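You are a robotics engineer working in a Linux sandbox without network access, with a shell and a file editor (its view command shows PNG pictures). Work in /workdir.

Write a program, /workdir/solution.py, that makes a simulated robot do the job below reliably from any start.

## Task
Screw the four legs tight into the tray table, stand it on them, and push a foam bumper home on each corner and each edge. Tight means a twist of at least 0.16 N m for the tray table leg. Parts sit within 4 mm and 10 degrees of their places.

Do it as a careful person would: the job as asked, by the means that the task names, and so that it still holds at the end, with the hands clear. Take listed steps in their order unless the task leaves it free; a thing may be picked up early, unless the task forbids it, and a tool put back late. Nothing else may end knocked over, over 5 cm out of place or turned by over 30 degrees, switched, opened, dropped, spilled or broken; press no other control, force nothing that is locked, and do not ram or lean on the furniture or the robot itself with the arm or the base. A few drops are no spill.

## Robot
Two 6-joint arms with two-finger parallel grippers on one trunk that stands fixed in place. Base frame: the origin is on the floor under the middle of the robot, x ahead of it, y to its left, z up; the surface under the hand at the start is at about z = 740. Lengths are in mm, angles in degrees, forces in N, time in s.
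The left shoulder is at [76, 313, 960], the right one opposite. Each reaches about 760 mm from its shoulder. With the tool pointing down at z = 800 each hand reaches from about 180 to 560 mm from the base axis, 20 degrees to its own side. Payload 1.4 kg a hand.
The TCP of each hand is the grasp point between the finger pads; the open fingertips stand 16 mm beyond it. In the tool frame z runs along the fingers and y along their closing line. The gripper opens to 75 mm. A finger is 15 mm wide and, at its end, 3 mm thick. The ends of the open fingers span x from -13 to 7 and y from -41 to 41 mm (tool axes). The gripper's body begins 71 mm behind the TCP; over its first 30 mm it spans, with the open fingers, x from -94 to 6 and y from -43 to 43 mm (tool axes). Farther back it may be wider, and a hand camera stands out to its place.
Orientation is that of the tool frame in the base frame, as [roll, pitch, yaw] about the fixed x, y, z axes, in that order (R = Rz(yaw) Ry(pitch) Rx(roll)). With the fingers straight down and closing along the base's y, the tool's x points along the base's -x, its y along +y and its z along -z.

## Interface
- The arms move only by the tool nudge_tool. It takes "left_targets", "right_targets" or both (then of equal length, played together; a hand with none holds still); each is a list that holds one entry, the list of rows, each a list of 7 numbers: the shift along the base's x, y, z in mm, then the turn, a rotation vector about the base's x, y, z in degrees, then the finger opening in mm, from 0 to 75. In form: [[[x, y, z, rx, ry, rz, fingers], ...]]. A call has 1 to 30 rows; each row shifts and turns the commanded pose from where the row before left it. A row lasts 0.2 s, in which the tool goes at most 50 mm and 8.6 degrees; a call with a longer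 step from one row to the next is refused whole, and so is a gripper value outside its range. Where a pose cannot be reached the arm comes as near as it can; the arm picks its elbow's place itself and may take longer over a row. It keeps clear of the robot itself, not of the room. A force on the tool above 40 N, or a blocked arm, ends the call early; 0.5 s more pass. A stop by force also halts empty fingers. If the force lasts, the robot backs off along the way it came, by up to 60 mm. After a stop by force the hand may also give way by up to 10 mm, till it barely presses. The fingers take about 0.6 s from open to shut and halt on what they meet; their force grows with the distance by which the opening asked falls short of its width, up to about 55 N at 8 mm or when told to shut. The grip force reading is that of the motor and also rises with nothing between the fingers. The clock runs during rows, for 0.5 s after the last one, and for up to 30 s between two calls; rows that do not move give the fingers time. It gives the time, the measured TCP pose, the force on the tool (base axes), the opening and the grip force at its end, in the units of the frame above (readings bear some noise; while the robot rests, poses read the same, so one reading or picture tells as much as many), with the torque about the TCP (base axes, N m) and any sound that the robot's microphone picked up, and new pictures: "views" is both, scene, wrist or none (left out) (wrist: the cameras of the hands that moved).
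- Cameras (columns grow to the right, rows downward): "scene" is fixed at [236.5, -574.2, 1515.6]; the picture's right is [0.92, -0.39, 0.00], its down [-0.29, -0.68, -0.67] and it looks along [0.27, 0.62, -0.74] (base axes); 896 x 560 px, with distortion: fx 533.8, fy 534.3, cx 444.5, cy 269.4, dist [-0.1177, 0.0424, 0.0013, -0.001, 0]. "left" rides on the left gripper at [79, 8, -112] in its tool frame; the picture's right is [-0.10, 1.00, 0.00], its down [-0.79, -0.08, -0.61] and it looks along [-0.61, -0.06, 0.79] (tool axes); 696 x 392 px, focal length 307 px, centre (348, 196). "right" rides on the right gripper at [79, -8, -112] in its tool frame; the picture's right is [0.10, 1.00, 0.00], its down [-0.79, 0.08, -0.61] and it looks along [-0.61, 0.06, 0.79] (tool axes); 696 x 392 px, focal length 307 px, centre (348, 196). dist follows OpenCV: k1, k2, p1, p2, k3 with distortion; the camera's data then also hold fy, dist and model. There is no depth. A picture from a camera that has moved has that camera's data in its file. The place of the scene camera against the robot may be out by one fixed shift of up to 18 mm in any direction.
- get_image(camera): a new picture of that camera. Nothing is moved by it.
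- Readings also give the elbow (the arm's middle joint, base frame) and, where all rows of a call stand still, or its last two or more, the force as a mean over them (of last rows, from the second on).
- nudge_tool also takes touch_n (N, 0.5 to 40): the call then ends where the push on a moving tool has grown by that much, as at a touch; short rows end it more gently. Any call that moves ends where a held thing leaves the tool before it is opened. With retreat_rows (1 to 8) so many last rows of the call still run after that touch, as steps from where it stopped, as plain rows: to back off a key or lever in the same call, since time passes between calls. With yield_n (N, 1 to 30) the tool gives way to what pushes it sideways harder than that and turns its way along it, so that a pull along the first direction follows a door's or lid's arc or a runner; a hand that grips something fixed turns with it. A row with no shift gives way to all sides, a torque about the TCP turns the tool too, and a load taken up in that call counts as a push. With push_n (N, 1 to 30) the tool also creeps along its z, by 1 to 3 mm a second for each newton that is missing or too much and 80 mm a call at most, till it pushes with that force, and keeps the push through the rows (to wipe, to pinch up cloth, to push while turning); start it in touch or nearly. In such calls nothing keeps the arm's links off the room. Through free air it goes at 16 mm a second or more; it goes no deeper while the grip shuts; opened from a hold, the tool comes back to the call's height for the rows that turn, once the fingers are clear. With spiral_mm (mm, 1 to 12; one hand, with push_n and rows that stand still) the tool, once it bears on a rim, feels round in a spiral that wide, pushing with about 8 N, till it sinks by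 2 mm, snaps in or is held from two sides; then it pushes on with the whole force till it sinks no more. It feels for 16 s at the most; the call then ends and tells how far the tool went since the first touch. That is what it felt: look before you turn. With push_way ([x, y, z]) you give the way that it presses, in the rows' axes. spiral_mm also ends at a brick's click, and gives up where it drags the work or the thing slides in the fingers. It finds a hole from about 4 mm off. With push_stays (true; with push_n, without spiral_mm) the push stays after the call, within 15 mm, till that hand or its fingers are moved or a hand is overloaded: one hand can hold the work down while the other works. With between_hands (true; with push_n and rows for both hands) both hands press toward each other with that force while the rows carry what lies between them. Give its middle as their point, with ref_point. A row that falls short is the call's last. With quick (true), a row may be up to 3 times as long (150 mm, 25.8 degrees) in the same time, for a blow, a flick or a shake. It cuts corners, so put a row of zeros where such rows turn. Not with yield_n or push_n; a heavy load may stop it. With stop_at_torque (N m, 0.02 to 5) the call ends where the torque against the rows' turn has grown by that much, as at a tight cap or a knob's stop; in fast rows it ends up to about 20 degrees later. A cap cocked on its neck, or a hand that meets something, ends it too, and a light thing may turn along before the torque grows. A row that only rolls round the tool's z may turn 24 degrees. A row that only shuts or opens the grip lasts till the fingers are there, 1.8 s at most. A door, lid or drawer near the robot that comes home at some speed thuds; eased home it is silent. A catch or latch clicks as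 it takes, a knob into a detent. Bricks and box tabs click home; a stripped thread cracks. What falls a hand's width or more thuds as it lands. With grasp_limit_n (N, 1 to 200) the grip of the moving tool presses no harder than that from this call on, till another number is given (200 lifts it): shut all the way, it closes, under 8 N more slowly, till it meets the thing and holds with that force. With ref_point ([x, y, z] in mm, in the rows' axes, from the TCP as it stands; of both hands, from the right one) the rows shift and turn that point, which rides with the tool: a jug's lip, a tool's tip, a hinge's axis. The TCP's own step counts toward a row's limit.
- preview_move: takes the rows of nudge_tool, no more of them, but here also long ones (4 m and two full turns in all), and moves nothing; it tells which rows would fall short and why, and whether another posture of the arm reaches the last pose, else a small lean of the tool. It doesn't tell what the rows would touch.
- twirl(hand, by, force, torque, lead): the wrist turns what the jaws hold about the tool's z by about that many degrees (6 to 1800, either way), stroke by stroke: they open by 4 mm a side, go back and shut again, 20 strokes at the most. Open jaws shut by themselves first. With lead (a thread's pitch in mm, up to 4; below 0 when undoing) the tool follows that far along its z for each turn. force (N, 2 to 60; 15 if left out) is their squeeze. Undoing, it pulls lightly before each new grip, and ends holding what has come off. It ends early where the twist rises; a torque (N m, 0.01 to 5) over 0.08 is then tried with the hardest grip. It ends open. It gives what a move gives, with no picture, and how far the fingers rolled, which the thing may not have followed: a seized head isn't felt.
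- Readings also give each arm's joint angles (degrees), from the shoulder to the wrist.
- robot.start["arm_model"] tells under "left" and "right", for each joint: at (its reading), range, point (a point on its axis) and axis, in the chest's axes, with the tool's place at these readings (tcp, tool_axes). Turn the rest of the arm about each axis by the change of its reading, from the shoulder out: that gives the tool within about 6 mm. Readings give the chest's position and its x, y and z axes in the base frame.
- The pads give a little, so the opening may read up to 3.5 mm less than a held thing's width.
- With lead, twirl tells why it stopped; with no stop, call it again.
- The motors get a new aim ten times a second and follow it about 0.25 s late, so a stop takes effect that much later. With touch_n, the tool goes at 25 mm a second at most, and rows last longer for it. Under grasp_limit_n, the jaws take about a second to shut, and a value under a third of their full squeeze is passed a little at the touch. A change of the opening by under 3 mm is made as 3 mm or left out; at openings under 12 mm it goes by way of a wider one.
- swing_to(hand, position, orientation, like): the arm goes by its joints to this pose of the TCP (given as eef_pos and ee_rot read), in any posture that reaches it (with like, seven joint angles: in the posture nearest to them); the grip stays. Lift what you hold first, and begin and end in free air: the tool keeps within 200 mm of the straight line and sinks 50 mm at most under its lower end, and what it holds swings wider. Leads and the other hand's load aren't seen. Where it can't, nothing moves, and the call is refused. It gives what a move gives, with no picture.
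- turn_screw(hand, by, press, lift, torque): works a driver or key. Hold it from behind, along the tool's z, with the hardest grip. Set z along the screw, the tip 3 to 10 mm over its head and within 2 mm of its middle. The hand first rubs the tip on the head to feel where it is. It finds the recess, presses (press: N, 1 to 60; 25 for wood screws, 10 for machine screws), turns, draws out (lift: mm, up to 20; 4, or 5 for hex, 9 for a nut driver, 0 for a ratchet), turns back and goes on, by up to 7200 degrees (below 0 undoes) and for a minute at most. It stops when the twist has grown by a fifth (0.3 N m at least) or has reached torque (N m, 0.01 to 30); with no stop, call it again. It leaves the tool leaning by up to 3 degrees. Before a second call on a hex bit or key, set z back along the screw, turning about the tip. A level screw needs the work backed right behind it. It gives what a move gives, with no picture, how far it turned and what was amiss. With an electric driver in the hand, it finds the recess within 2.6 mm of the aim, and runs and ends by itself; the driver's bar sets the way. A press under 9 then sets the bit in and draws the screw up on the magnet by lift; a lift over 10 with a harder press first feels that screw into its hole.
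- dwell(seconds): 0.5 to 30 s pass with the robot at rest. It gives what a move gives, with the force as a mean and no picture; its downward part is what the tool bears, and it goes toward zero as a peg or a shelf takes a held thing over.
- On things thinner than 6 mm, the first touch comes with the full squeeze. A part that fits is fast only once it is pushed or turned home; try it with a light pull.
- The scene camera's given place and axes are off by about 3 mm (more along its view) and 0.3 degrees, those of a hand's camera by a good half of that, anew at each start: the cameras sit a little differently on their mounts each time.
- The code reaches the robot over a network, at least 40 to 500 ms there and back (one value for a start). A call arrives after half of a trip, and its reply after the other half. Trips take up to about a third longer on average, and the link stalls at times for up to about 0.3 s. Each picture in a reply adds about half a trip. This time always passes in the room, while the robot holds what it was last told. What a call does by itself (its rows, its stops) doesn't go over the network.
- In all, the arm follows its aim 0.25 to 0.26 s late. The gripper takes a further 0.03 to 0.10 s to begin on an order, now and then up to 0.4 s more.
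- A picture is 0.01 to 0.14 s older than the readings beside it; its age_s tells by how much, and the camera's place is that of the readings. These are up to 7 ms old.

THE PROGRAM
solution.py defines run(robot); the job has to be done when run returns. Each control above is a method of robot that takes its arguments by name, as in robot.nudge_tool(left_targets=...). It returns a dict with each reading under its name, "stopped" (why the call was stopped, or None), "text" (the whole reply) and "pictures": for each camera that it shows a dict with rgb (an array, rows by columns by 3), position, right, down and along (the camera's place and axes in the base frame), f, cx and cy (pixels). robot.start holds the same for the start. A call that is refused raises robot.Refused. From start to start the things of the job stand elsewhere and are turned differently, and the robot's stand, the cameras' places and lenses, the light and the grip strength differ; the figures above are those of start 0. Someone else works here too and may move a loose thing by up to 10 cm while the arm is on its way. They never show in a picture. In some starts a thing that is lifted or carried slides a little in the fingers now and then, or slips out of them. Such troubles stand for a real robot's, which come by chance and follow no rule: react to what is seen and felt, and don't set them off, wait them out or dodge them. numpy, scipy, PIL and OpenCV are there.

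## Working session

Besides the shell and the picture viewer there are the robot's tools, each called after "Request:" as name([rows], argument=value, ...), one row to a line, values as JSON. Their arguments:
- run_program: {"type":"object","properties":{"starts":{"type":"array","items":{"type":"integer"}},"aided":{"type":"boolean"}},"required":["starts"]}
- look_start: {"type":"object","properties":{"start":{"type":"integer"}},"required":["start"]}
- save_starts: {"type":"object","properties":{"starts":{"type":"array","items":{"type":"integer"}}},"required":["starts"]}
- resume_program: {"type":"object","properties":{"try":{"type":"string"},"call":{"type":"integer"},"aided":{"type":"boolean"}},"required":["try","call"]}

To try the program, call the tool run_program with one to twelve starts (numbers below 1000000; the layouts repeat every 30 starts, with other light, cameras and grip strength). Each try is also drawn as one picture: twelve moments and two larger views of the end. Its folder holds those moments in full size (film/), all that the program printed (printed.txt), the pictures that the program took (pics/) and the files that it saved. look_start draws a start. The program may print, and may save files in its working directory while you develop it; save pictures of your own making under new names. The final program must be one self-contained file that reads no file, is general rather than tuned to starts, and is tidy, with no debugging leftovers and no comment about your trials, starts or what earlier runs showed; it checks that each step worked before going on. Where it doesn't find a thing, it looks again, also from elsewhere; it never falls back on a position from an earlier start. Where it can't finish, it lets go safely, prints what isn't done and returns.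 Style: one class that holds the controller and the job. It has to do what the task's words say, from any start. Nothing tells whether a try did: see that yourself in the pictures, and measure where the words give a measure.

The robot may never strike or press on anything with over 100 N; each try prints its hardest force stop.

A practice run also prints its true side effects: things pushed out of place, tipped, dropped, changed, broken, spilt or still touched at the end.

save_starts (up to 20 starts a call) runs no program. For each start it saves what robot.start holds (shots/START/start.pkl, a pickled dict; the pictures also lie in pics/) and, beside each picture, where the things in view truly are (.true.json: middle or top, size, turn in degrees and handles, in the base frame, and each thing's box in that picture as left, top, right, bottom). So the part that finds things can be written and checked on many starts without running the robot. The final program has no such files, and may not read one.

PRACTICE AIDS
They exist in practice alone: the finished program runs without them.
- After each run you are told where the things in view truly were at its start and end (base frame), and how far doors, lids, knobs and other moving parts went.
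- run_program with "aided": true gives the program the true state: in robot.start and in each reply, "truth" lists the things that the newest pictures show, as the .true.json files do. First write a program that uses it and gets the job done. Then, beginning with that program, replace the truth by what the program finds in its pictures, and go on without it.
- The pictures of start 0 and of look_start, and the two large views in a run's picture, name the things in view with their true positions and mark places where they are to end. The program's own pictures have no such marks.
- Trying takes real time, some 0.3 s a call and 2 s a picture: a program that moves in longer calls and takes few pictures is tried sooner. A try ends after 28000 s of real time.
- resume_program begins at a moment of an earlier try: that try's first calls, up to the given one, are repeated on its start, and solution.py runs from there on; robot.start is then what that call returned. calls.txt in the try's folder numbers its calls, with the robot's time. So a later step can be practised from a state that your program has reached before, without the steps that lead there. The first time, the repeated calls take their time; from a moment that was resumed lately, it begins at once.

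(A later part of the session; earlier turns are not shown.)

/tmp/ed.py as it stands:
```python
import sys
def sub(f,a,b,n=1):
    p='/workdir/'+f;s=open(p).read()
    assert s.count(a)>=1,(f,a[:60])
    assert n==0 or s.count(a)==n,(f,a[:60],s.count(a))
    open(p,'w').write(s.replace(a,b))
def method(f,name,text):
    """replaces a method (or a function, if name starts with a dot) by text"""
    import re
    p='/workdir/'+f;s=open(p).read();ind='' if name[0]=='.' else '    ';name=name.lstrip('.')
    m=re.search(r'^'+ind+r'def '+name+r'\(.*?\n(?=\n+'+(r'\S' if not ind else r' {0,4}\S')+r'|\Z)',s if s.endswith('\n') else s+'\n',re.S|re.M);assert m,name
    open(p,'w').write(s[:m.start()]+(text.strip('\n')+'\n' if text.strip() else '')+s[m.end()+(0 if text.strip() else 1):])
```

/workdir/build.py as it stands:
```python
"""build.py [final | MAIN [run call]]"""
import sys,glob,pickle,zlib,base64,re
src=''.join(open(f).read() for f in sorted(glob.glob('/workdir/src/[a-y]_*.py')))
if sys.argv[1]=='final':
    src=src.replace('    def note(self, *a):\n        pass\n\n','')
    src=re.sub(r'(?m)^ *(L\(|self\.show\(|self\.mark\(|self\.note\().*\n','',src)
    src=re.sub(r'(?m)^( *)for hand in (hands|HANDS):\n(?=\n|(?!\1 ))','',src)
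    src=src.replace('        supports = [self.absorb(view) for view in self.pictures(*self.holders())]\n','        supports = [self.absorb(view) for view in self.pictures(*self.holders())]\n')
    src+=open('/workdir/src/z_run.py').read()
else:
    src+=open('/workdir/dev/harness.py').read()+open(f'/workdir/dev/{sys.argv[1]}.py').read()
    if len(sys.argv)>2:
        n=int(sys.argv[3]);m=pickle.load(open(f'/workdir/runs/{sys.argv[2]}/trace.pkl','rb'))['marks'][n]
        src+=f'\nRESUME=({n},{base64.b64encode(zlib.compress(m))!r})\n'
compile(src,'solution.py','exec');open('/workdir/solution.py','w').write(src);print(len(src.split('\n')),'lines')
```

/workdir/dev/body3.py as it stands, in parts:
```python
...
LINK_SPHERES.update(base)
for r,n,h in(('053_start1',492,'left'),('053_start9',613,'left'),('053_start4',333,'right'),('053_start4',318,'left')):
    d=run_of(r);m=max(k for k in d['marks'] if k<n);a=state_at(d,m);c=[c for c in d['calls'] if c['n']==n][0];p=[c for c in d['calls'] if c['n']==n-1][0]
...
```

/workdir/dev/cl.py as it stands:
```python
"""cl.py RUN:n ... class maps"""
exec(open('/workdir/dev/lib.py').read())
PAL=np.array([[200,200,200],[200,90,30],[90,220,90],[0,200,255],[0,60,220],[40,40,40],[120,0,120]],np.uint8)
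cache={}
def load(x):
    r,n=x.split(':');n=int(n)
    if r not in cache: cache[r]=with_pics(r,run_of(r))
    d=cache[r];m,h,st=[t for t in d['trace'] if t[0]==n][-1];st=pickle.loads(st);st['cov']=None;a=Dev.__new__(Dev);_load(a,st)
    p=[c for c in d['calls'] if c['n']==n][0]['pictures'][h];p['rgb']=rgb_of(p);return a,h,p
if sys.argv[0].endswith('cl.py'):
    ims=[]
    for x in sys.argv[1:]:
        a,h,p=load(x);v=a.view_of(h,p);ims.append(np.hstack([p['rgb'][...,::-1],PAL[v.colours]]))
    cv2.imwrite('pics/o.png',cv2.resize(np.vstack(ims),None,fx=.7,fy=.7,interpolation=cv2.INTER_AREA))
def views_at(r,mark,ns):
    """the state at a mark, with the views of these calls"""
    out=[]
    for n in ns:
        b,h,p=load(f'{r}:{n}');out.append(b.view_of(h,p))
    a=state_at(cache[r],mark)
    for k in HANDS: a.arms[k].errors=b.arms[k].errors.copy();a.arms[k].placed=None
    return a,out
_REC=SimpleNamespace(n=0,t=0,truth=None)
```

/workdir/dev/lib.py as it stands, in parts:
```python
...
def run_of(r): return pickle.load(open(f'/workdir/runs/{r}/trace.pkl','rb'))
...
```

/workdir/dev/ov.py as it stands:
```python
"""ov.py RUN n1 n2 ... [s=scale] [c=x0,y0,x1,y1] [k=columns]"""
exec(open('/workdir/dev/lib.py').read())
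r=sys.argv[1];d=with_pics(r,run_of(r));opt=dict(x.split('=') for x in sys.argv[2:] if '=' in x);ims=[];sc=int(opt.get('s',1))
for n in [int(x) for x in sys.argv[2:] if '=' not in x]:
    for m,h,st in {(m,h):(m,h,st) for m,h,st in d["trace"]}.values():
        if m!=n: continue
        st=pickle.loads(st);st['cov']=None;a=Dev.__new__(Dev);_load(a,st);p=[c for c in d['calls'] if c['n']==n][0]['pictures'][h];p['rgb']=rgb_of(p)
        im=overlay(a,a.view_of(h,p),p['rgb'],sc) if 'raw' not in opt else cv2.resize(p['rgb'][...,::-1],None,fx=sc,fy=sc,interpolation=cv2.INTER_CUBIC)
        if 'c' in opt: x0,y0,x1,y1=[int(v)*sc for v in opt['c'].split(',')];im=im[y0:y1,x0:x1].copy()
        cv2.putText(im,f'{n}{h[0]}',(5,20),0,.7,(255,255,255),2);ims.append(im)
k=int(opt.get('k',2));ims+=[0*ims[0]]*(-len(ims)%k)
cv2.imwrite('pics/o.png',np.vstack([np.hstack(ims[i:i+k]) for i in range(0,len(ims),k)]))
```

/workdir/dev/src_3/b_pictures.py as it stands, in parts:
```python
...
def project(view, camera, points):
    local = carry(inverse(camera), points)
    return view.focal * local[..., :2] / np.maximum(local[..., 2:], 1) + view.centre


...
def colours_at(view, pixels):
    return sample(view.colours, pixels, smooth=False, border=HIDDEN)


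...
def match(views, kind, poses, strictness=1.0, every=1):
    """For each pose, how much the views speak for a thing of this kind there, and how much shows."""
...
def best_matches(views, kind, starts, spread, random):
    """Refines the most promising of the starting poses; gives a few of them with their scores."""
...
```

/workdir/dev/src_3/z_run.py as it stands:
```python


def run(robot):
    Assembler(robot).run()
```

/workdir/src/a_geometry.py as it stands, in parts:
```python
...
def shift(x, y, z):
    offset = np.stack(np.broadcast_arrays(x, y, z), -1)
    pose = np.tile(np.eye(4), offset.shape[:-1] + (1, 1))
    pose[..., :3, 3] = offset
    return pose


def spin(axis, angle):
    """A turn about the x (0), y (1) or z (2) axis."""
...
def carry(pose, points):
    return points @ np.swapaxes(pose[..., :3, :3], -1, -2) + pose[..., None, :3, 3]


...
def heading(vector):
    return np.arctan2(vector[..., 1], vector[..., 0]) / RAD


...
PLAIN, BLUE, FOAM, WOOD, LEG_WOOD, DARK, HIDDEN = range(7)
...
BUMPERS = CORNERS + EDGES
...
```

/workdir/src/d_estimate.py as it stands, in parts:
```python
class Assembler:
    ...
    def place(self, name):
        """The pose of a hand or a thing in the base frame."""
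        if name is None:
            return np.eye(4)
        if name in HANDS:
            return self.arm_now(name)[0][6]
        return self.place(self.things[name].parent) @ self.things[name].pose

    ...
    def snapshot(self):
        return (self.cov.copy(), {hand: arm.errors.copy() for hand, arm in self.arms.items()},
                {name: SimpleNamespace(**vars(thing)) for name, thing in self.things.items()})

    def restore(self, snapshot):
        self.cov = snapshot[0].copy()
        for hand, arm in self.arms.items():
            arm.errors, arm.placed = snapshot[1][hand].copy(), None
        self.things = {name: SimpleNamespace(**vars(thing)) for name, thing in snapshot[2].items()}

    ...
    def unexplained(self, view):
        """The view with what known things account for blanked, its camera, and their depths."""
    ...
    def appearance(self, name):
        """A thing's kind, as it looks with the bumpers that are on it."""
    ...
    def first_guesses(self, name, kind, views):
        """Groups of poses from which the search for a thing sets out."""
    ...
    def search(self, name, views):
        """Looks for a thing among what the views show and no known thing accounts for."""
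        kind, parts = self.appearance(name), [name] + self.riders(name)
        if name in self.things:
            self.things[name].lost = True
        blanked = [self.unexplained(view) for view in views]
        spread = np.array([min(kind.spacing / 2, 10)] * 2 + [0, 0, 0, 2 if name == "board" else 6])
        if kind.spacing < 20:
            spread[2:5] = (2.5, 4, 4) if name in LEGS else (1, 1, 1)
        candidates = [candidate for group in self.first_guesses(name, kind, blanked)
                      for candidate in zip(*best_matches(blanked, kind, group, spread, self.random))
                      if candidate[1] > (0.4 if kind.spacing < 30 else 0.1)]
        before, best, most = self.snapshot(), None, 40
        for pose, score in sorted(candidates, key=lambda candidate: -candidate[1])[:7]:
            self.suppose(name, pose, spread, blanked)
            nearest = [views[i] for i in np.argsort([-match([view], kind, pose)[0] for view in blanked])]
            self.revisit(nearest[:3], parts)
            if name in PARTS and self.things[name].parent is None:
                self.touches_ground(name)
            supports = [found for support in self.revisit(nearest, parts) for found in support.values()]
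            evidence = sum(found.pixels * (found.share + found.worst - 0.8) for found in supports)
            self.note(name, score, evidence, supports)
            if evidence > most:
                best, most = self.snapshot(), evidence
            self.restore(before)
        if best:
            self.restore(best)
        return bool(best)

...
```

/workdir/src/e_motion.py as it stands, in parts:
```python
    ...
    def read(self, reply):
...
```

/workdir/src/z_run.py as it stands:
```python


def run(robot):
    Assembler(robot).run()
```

View /workdir/pics/o.png

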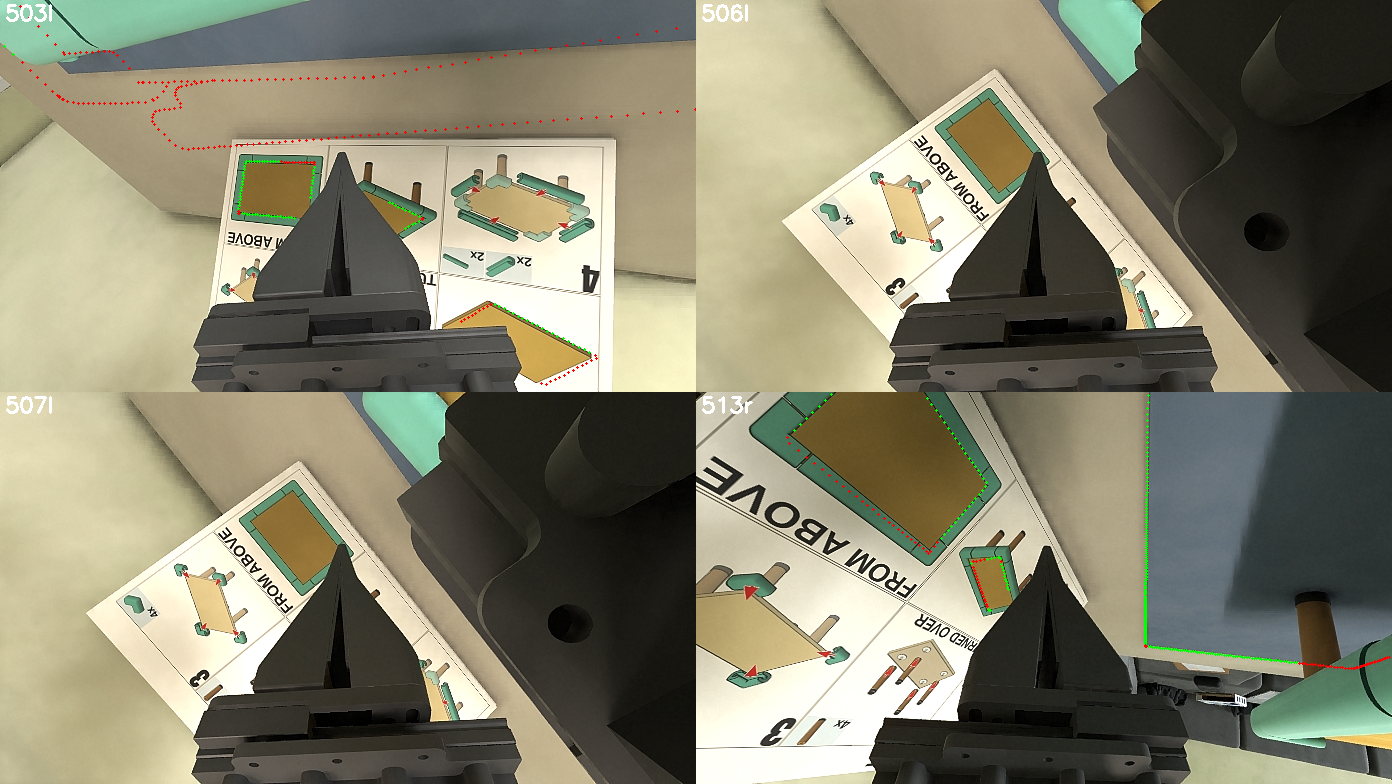

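```bash
cd /workdir && cat > dev/x2.py <<'EOF'
exec(open('/workdir/dev/cl.py').read().replace("sys.argv[0].endswith('cl.py')","False"))
VERB=True
for r,mark,lo,hi in (('053_start2',None,503,560),('053_start9',None,626,700)):
    d=run_of(r);ns=[t[0] for t in d['trace'] if lo<=t[0]<=hi];ns=sorted(set(ns));mark=max(m for m in d['marks'] if m<=lo)
    a,vs=views_at(r,mark,ns);a.random=np.random.default_rng(0)
    area=[(v.colours==WOOD).sum() for v in vs]
    print(r,[(n,x//1000) for n,x in zip(ns,area)])
    print('before',a.place('tray')[:3,3],heading(a.place('tray')[:3,0]),[ (t['centre'],t['yaw']) for c in d['calls'] if c['n']==ns[1] for t in c.get('truth') or [] if 'top' in t['name']])
    sn=a.snapshot()
    for k in (5,8,len(vs)):
        a.restore(sn);t=time.time();a.search('tray',vs[max(0,k-5):k]);print(ns[max(0,k-5):k],time.time()-t)
EOF
python3 dev/x2.py 2>&1 | cut -c1-220
```

```text
053_start2 [(503, np.int64(8)), (506, np.int64(4)), (507, np.int64(4)), (513, np.int64(24)), (515, np.int64(19)), (517, np.int64(66)), (519, np.int64(44)), (521, np.int64(2)), (523, np.int64(6)), (525, np.int64(3)), (527
before [348.6 -29.5 883.7] 88.25191732492374 [([305.0, -41.0, 876.0], -84.0)]
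  search tray False
[503, 506, 507, 513, 515] 0.6199443340301514
  search tray False
[513, 515, 517, 519, 521] 0.7912719249725342
  search tray False
[550, 553, 556, 558, 560] 0.7207884788513184
053_start9 [(626, np.int64(0)), (628, np.int64(0)), (629, np.int64(0)), (634, np.int64(7)), (637, np.int64(45)), (639, np.int64(7)), (641, np.int64(11)), (643, np.int64(15)), (645, np.int64(1)), (647, np.int64(8)), (649,
before [379.9  -1.6 884.1] -88.89395511187158 [([369.0, -51.0, 876.0], 94.0)]
    cand tray 0.41 -257 [ 864.  -162.4  753.6] [0. 0. 1.] [ 0.9 -0.4 -0. ] 25/0.00 74/0.00 26/0.50 32/0.00 109/0.00 21/0.38 106/0.02 43/0.00
  search tray False
[626, 628, 629, 634, 637] 1.0254473686218262
  search tray False
[634, 637, 639, 641, 643] 0.6956496238708496
  search tray False
[689, 693, 695, 698, 700] 0.7291443347930908
```

```bash
cd /workdir && python3 dev/ov.py 053_start2 515 517 519 521 s=1 k=2 >/dev/null; cat > dev/x2.py <<'EOF'
exec(open('/workdir/dev/cl.py').read().replace("sys.argv[0].endswith('cl.py')","False"))
VERB=True
r='053_start2';a,vs=views_at(r,489,[513,515,517,519]);a.random=np.random.default_rng(0)
true=shift(305,-41,884)@spin(2,96)@spin(0,180)
print(a.place('tray').round(2),true.round(2))
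a.things['tray'].lost=True
kind=a.appearance('tray');bl=[a.unexplained(v) for v in vs]
print([match([b],kind,true) for b in bl]);print(kind.probe_colours)
gs=a.first_guesses('tray',kind,bl);print([len(g) for g in gs],[g[0,2,3] for g in gs])
for g in gs:
    P,S=best_matches(bl,kind,g,np.array([10,10,0,0,0,6.]),a.random);print([(p[:3,3],heading(p[:3,0]).round()) for p in P],S.round(2).tolist())
for b in bl: print(colours_at(b,project(b,b.camera,carry(true,kind.probes))))
EOF
python3 dev/x2.py 2>&1 | cut -c1-220
```

```text
[[  0.    1.   -0.  348.6]
 [  1.   -0.   -0.  -29.5]
 [ -0.   -0.   -1.  883.7]
 [  0.    0.    0.    1. ]] [[ -0.1   1.    0.  305. ]
 [  1.    0.1   0.  -41. ]
 [  0.    0.   -1.  884. ]
 [  0.    0.    0.    1. ]]
[(np.float32(0.06), np.float64(0.28)), (np.float32(0.12), np.float64(0.13333333333333333)), (np.float32(0.40666667), np.float64(0.7333333333333333)), (np.float32(0.07333333), np.float64(0.44))]
[3 2 2 3 2 2 2 2 2 3 2 3 2 2 3 2 2 3 3 2 3 2 3 3 3 2 3 2 2 2 3 3 3 2 3 2 3 2 3 3 2 3 3 3 3 3 3 2 2 2 2 2 3 3 2 3 3 2 3 3 2 2 2 2 3 2 2 3 2 2 2 3 2 2 3]
[8349, 4048, 3267, 4048] [np.float64(752.0), np.float64(858.8392586678091), np.float64(883.0), np.float64(858.8392586678091)]
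[(array([ 78.4,  42.5, 752. ]), np.float64(137.0))] [0.16]
[(array([ 369.1, -134.2,  858.8]), np.float64(101.0))] [0.15]
[(array([303.3, -20.8, 883. ]), np.float64(97.0))] [0.39]
[] []
[6 6 6 6 6 2 2 2 6 6 6 6 0 6 6 2 6 6 6 6 6 2 6 6 6 6 6 0 6 2 6 6 2 6 6 6 2 6 6 6 6 6 6 6 2 6 6 2 2 6 6 2 0 6 6 6 2 6 6 6 0 2 6 6 0 2 6 6 6 6 6 6 2 6 6]
[6 6 6 6 6 2 6 6 6 6 6 6 6 6 3 6 2 6 6 2 6 6 6 6 6 6 6 6 6 6 6 6 6 6 6 2 6 6 6 6 6 2 6 6 6 6 6 2 6 6 6 2 6 6 6 6 6 2 6 6 6 6 6 6 6 6 6 6 6 6 6 6 2 6 6]
[3 3 2 3 3 2 6 6 2 3 2 3 6 3 3 6 2 3 3 3 3 6 2 3 3 6 3 6 3 6 3 3 6 3 3 2 6 2 3 3 3 3 3 3 3 3 3 6 6 2 2 6 6 2 0 3 3 2 3 6 6 6 2 2 3 6 2 3 2 0 6 3 2 6 3]
[3 6 2 6 6 3 6 6 2 3 2 6 6 2 3 6 0 3 6 3 3 6 6 3 6 6 6 6 6 6 3 3 6 6 3 3 6 3 3 6 3 3 6 3 6 3 6 6 6 6 6 3 6 3 2 3 6 3 6 6 6 6 6 6 6 6 3 3 6 0 6 6 0 6 3]
```

View /workdir/pics/o.png

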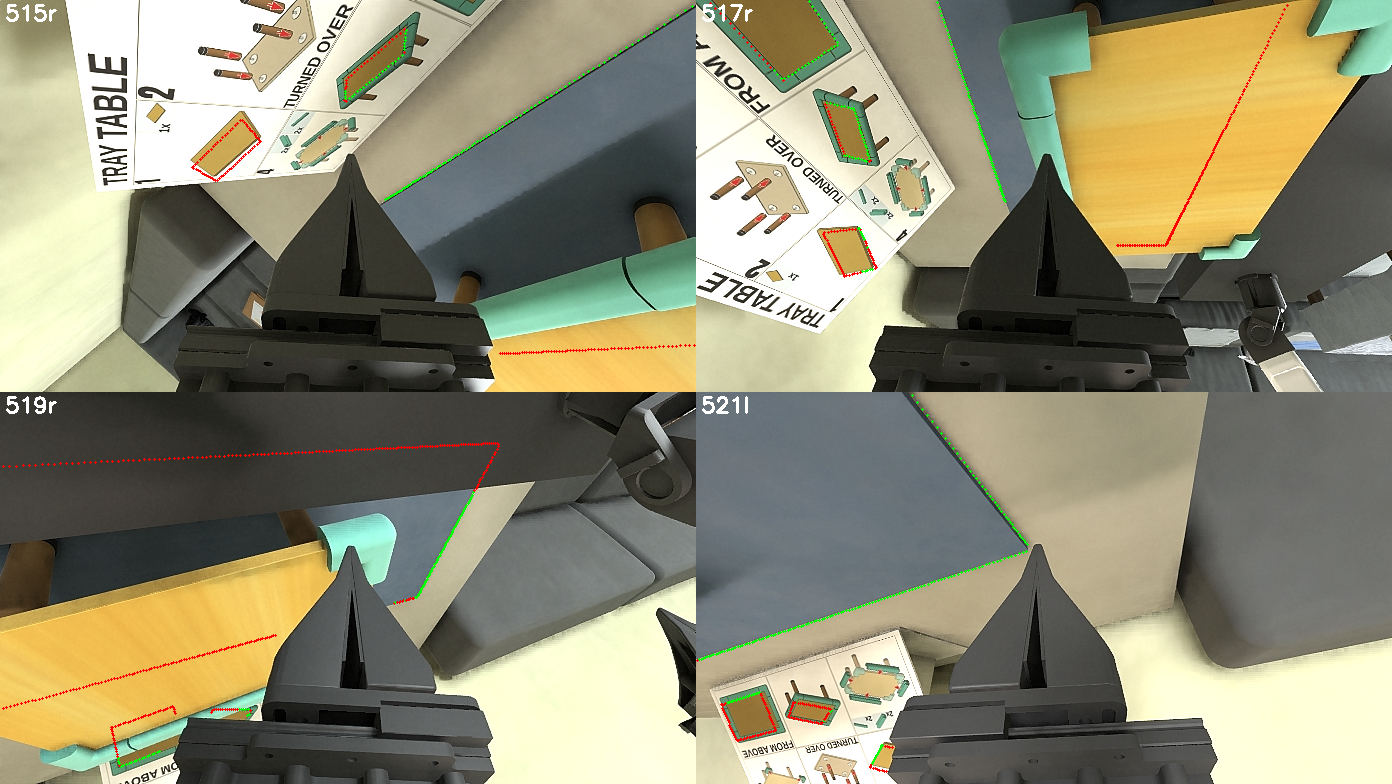

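```bash
cd /workdir && python3 - <<'EOF'
exec(open('/workdir/dev/ed.py').read())
sub('src/d_estimate.py','''if candidate[1] > (0.4 if kind.spacing < 30 else 0.1)]''','''if candidate[1] > {"board": 0.1, "tray": 0.2}.get(name, 0.4)]''')
EOF
cat > dev/x2.py <<'EOF'
exec(open('/workdir/dev/cl.py').read().replace("sys.argv[0].endswith('cl.py')","False"))
VERB=True
for r,mark,sets in (('053_start2',489,([513,515,517,519],[515,517],[517,519])),('053_start9',617,([634,637,639],[637,639,641,643]))):
  for ns in sets:
    a,vs=views_at(r,mark,ns);a.random=np.random.default_rng(0)
    print(r,ns,[n for n in BUMPERS if a.things[n].parent=='tray']);a.search('tray',vs)
EOF
python3 dev/x2.py 2>&1 | cut -c1-200
```

```text
053_start2 [513, 515, 517, 519] ['corner bumper 1', 'corner bumper 2', 'corner bumper 3', 'corner bumper 4', 'long bumper 2']
    cand tray 0.39 3657 [304.6 -37.2 884.4] [-0.  0. -1.] [ 1.   0.1 -0. ] 417/0.95 155/1.00 565/0.93 190/0.74 174/0.92 60/0.71 386/0.96 157/0.96 213/0.91 227/0.94 165/0.37 197/0.55 316/1.00 107/0.98 
  search tray True [304.6 -37.2 884.4] [-0.  0. -1.] 97.0
053_start2 [515, 517] ['corner bumper 1', 'corner bumper 2', 'corner bumper 3', 'corner bumper 4', 'long bumper 2']
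    cand tray 0.51 2193 [304.9 -37.3 884.1] [-0.  0. -1.] [ 1.   0.1 -0. ] 414/0.97 158/1.00 566/0.93 190/0.74 176/0.91 60/0.71 316/1.00 107/0.89 173/0.83 88/0.79
    cand tray 0.24 -1722 [129.6 -49.2 755.3] [-0. -0.  1.] [-0.2 -1.  -0. ] 230/0.01 243/0.16 173/0.03 435/0.00 59/0.00 228/0.00 135/0.00 351/0.00 210/0.00 269/0.00
    cand tray 0.22 -2247 [146.3  32.3 755.4] [-0.  0.  1.] [-0.9 -0.5 -0. ] 214/0.07 274/0.12 35/0.00 187/0.01 539/0.02 160/0.04 98/0.08 377/0.00 143/0.00 84/0.00 286/0.07 200/0.04 267/0.00 288/0.00
    cand tray 0.21 -755 [339.3 194.5 862.5] [ 1.  -0.1 -0.3] [ 0.2 -0.   1. ] 83/0.00 245/0.13 199/0.07 142/0.00 73/0.00 207/0.00 9/0.00 153/0.02
  search tray True [304.9 -37.3 884.1] [-0.  0. -1.] 97.0
053_start2 [517, 519] ['corner bumper 1', 'corner bumper 2', 'corner bumper 3', 'corner bumper 4', 'long bumper 2']
    cand tray 0.37 2562 [304.5 -37.9 884.5] [-0. -0. -1.] [ 1.   0.1 -0. ] 417/0.95 155/1.00 568/0.93 190/0.73 174/0.93 60/0.81 386/0.96 157/0.96 213/0.91 229/0.93 165/0.37 198/0.55
  search tray True [304.5 -37.9 884.5] [-0. -0. -1.] 96.0
053_start9 [634, 637, 639] ['corner bumper 1', 'corner bumper 2', 'corner bumper 3', 'corner bumper 4', 'long bumper 1', 'long bumper 2', 'short bumper 1', 'short bumper 2']
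    cand tray 0.35 -298 [ 846.  -145.   753.7] [0. 0. 1.] [ 0.9 -0.4 -0. ] 21/0.00 131/0.00 17/0.50 35/0.00 109/0.00 20/0.43 100/0.00 36/0.00
    cand tray 0.31 -924 [ 520.9 -305.   755.6] [0. 0. 1.] [ 0.6 -0.8 -0. ] 46/0.00 251/0.00 252/0.06 42/0.00 47/0.00 113/0.19 234/0.08 218/0.01 132/0.00 8/0.00
    cand tray 0.22 -266 [ 490.8 -411.3  862.8] [-0.5 -0.8 -0.3] [-0.2 -0.2  1. ] 113/0.06 138/0.06 76/0.00 73/0.00
  search tray False
053_start9 [637, 639, 641, 643] ['corner bumper 1', 'corner bumper 2', 'corner bumper 3', 'corner bumper 4', 'long bumper 1', 'long bumper 2', 'short bumper 1', 'short bumper 2']
    cand tray 0.26 3513 [372.7 -40.9 883.2] [ 0.  0. -1.] [-1.  -0.1 -0. ] 305/1.00 346/0.99 202/0.21 172/1.00 79/0.99 221/0.81 20/0.90 152/0.98 73/0.73 93/0.93 143/0.84 22/0.00 91/0.95 547/0.95 222/0
  search tray True [372.7 -40.9 883.2] [ 0.  0. -1.] -86.0
```

```bash
cd /workdir && python3 build.py m_all
```

```text
2871 lines
```

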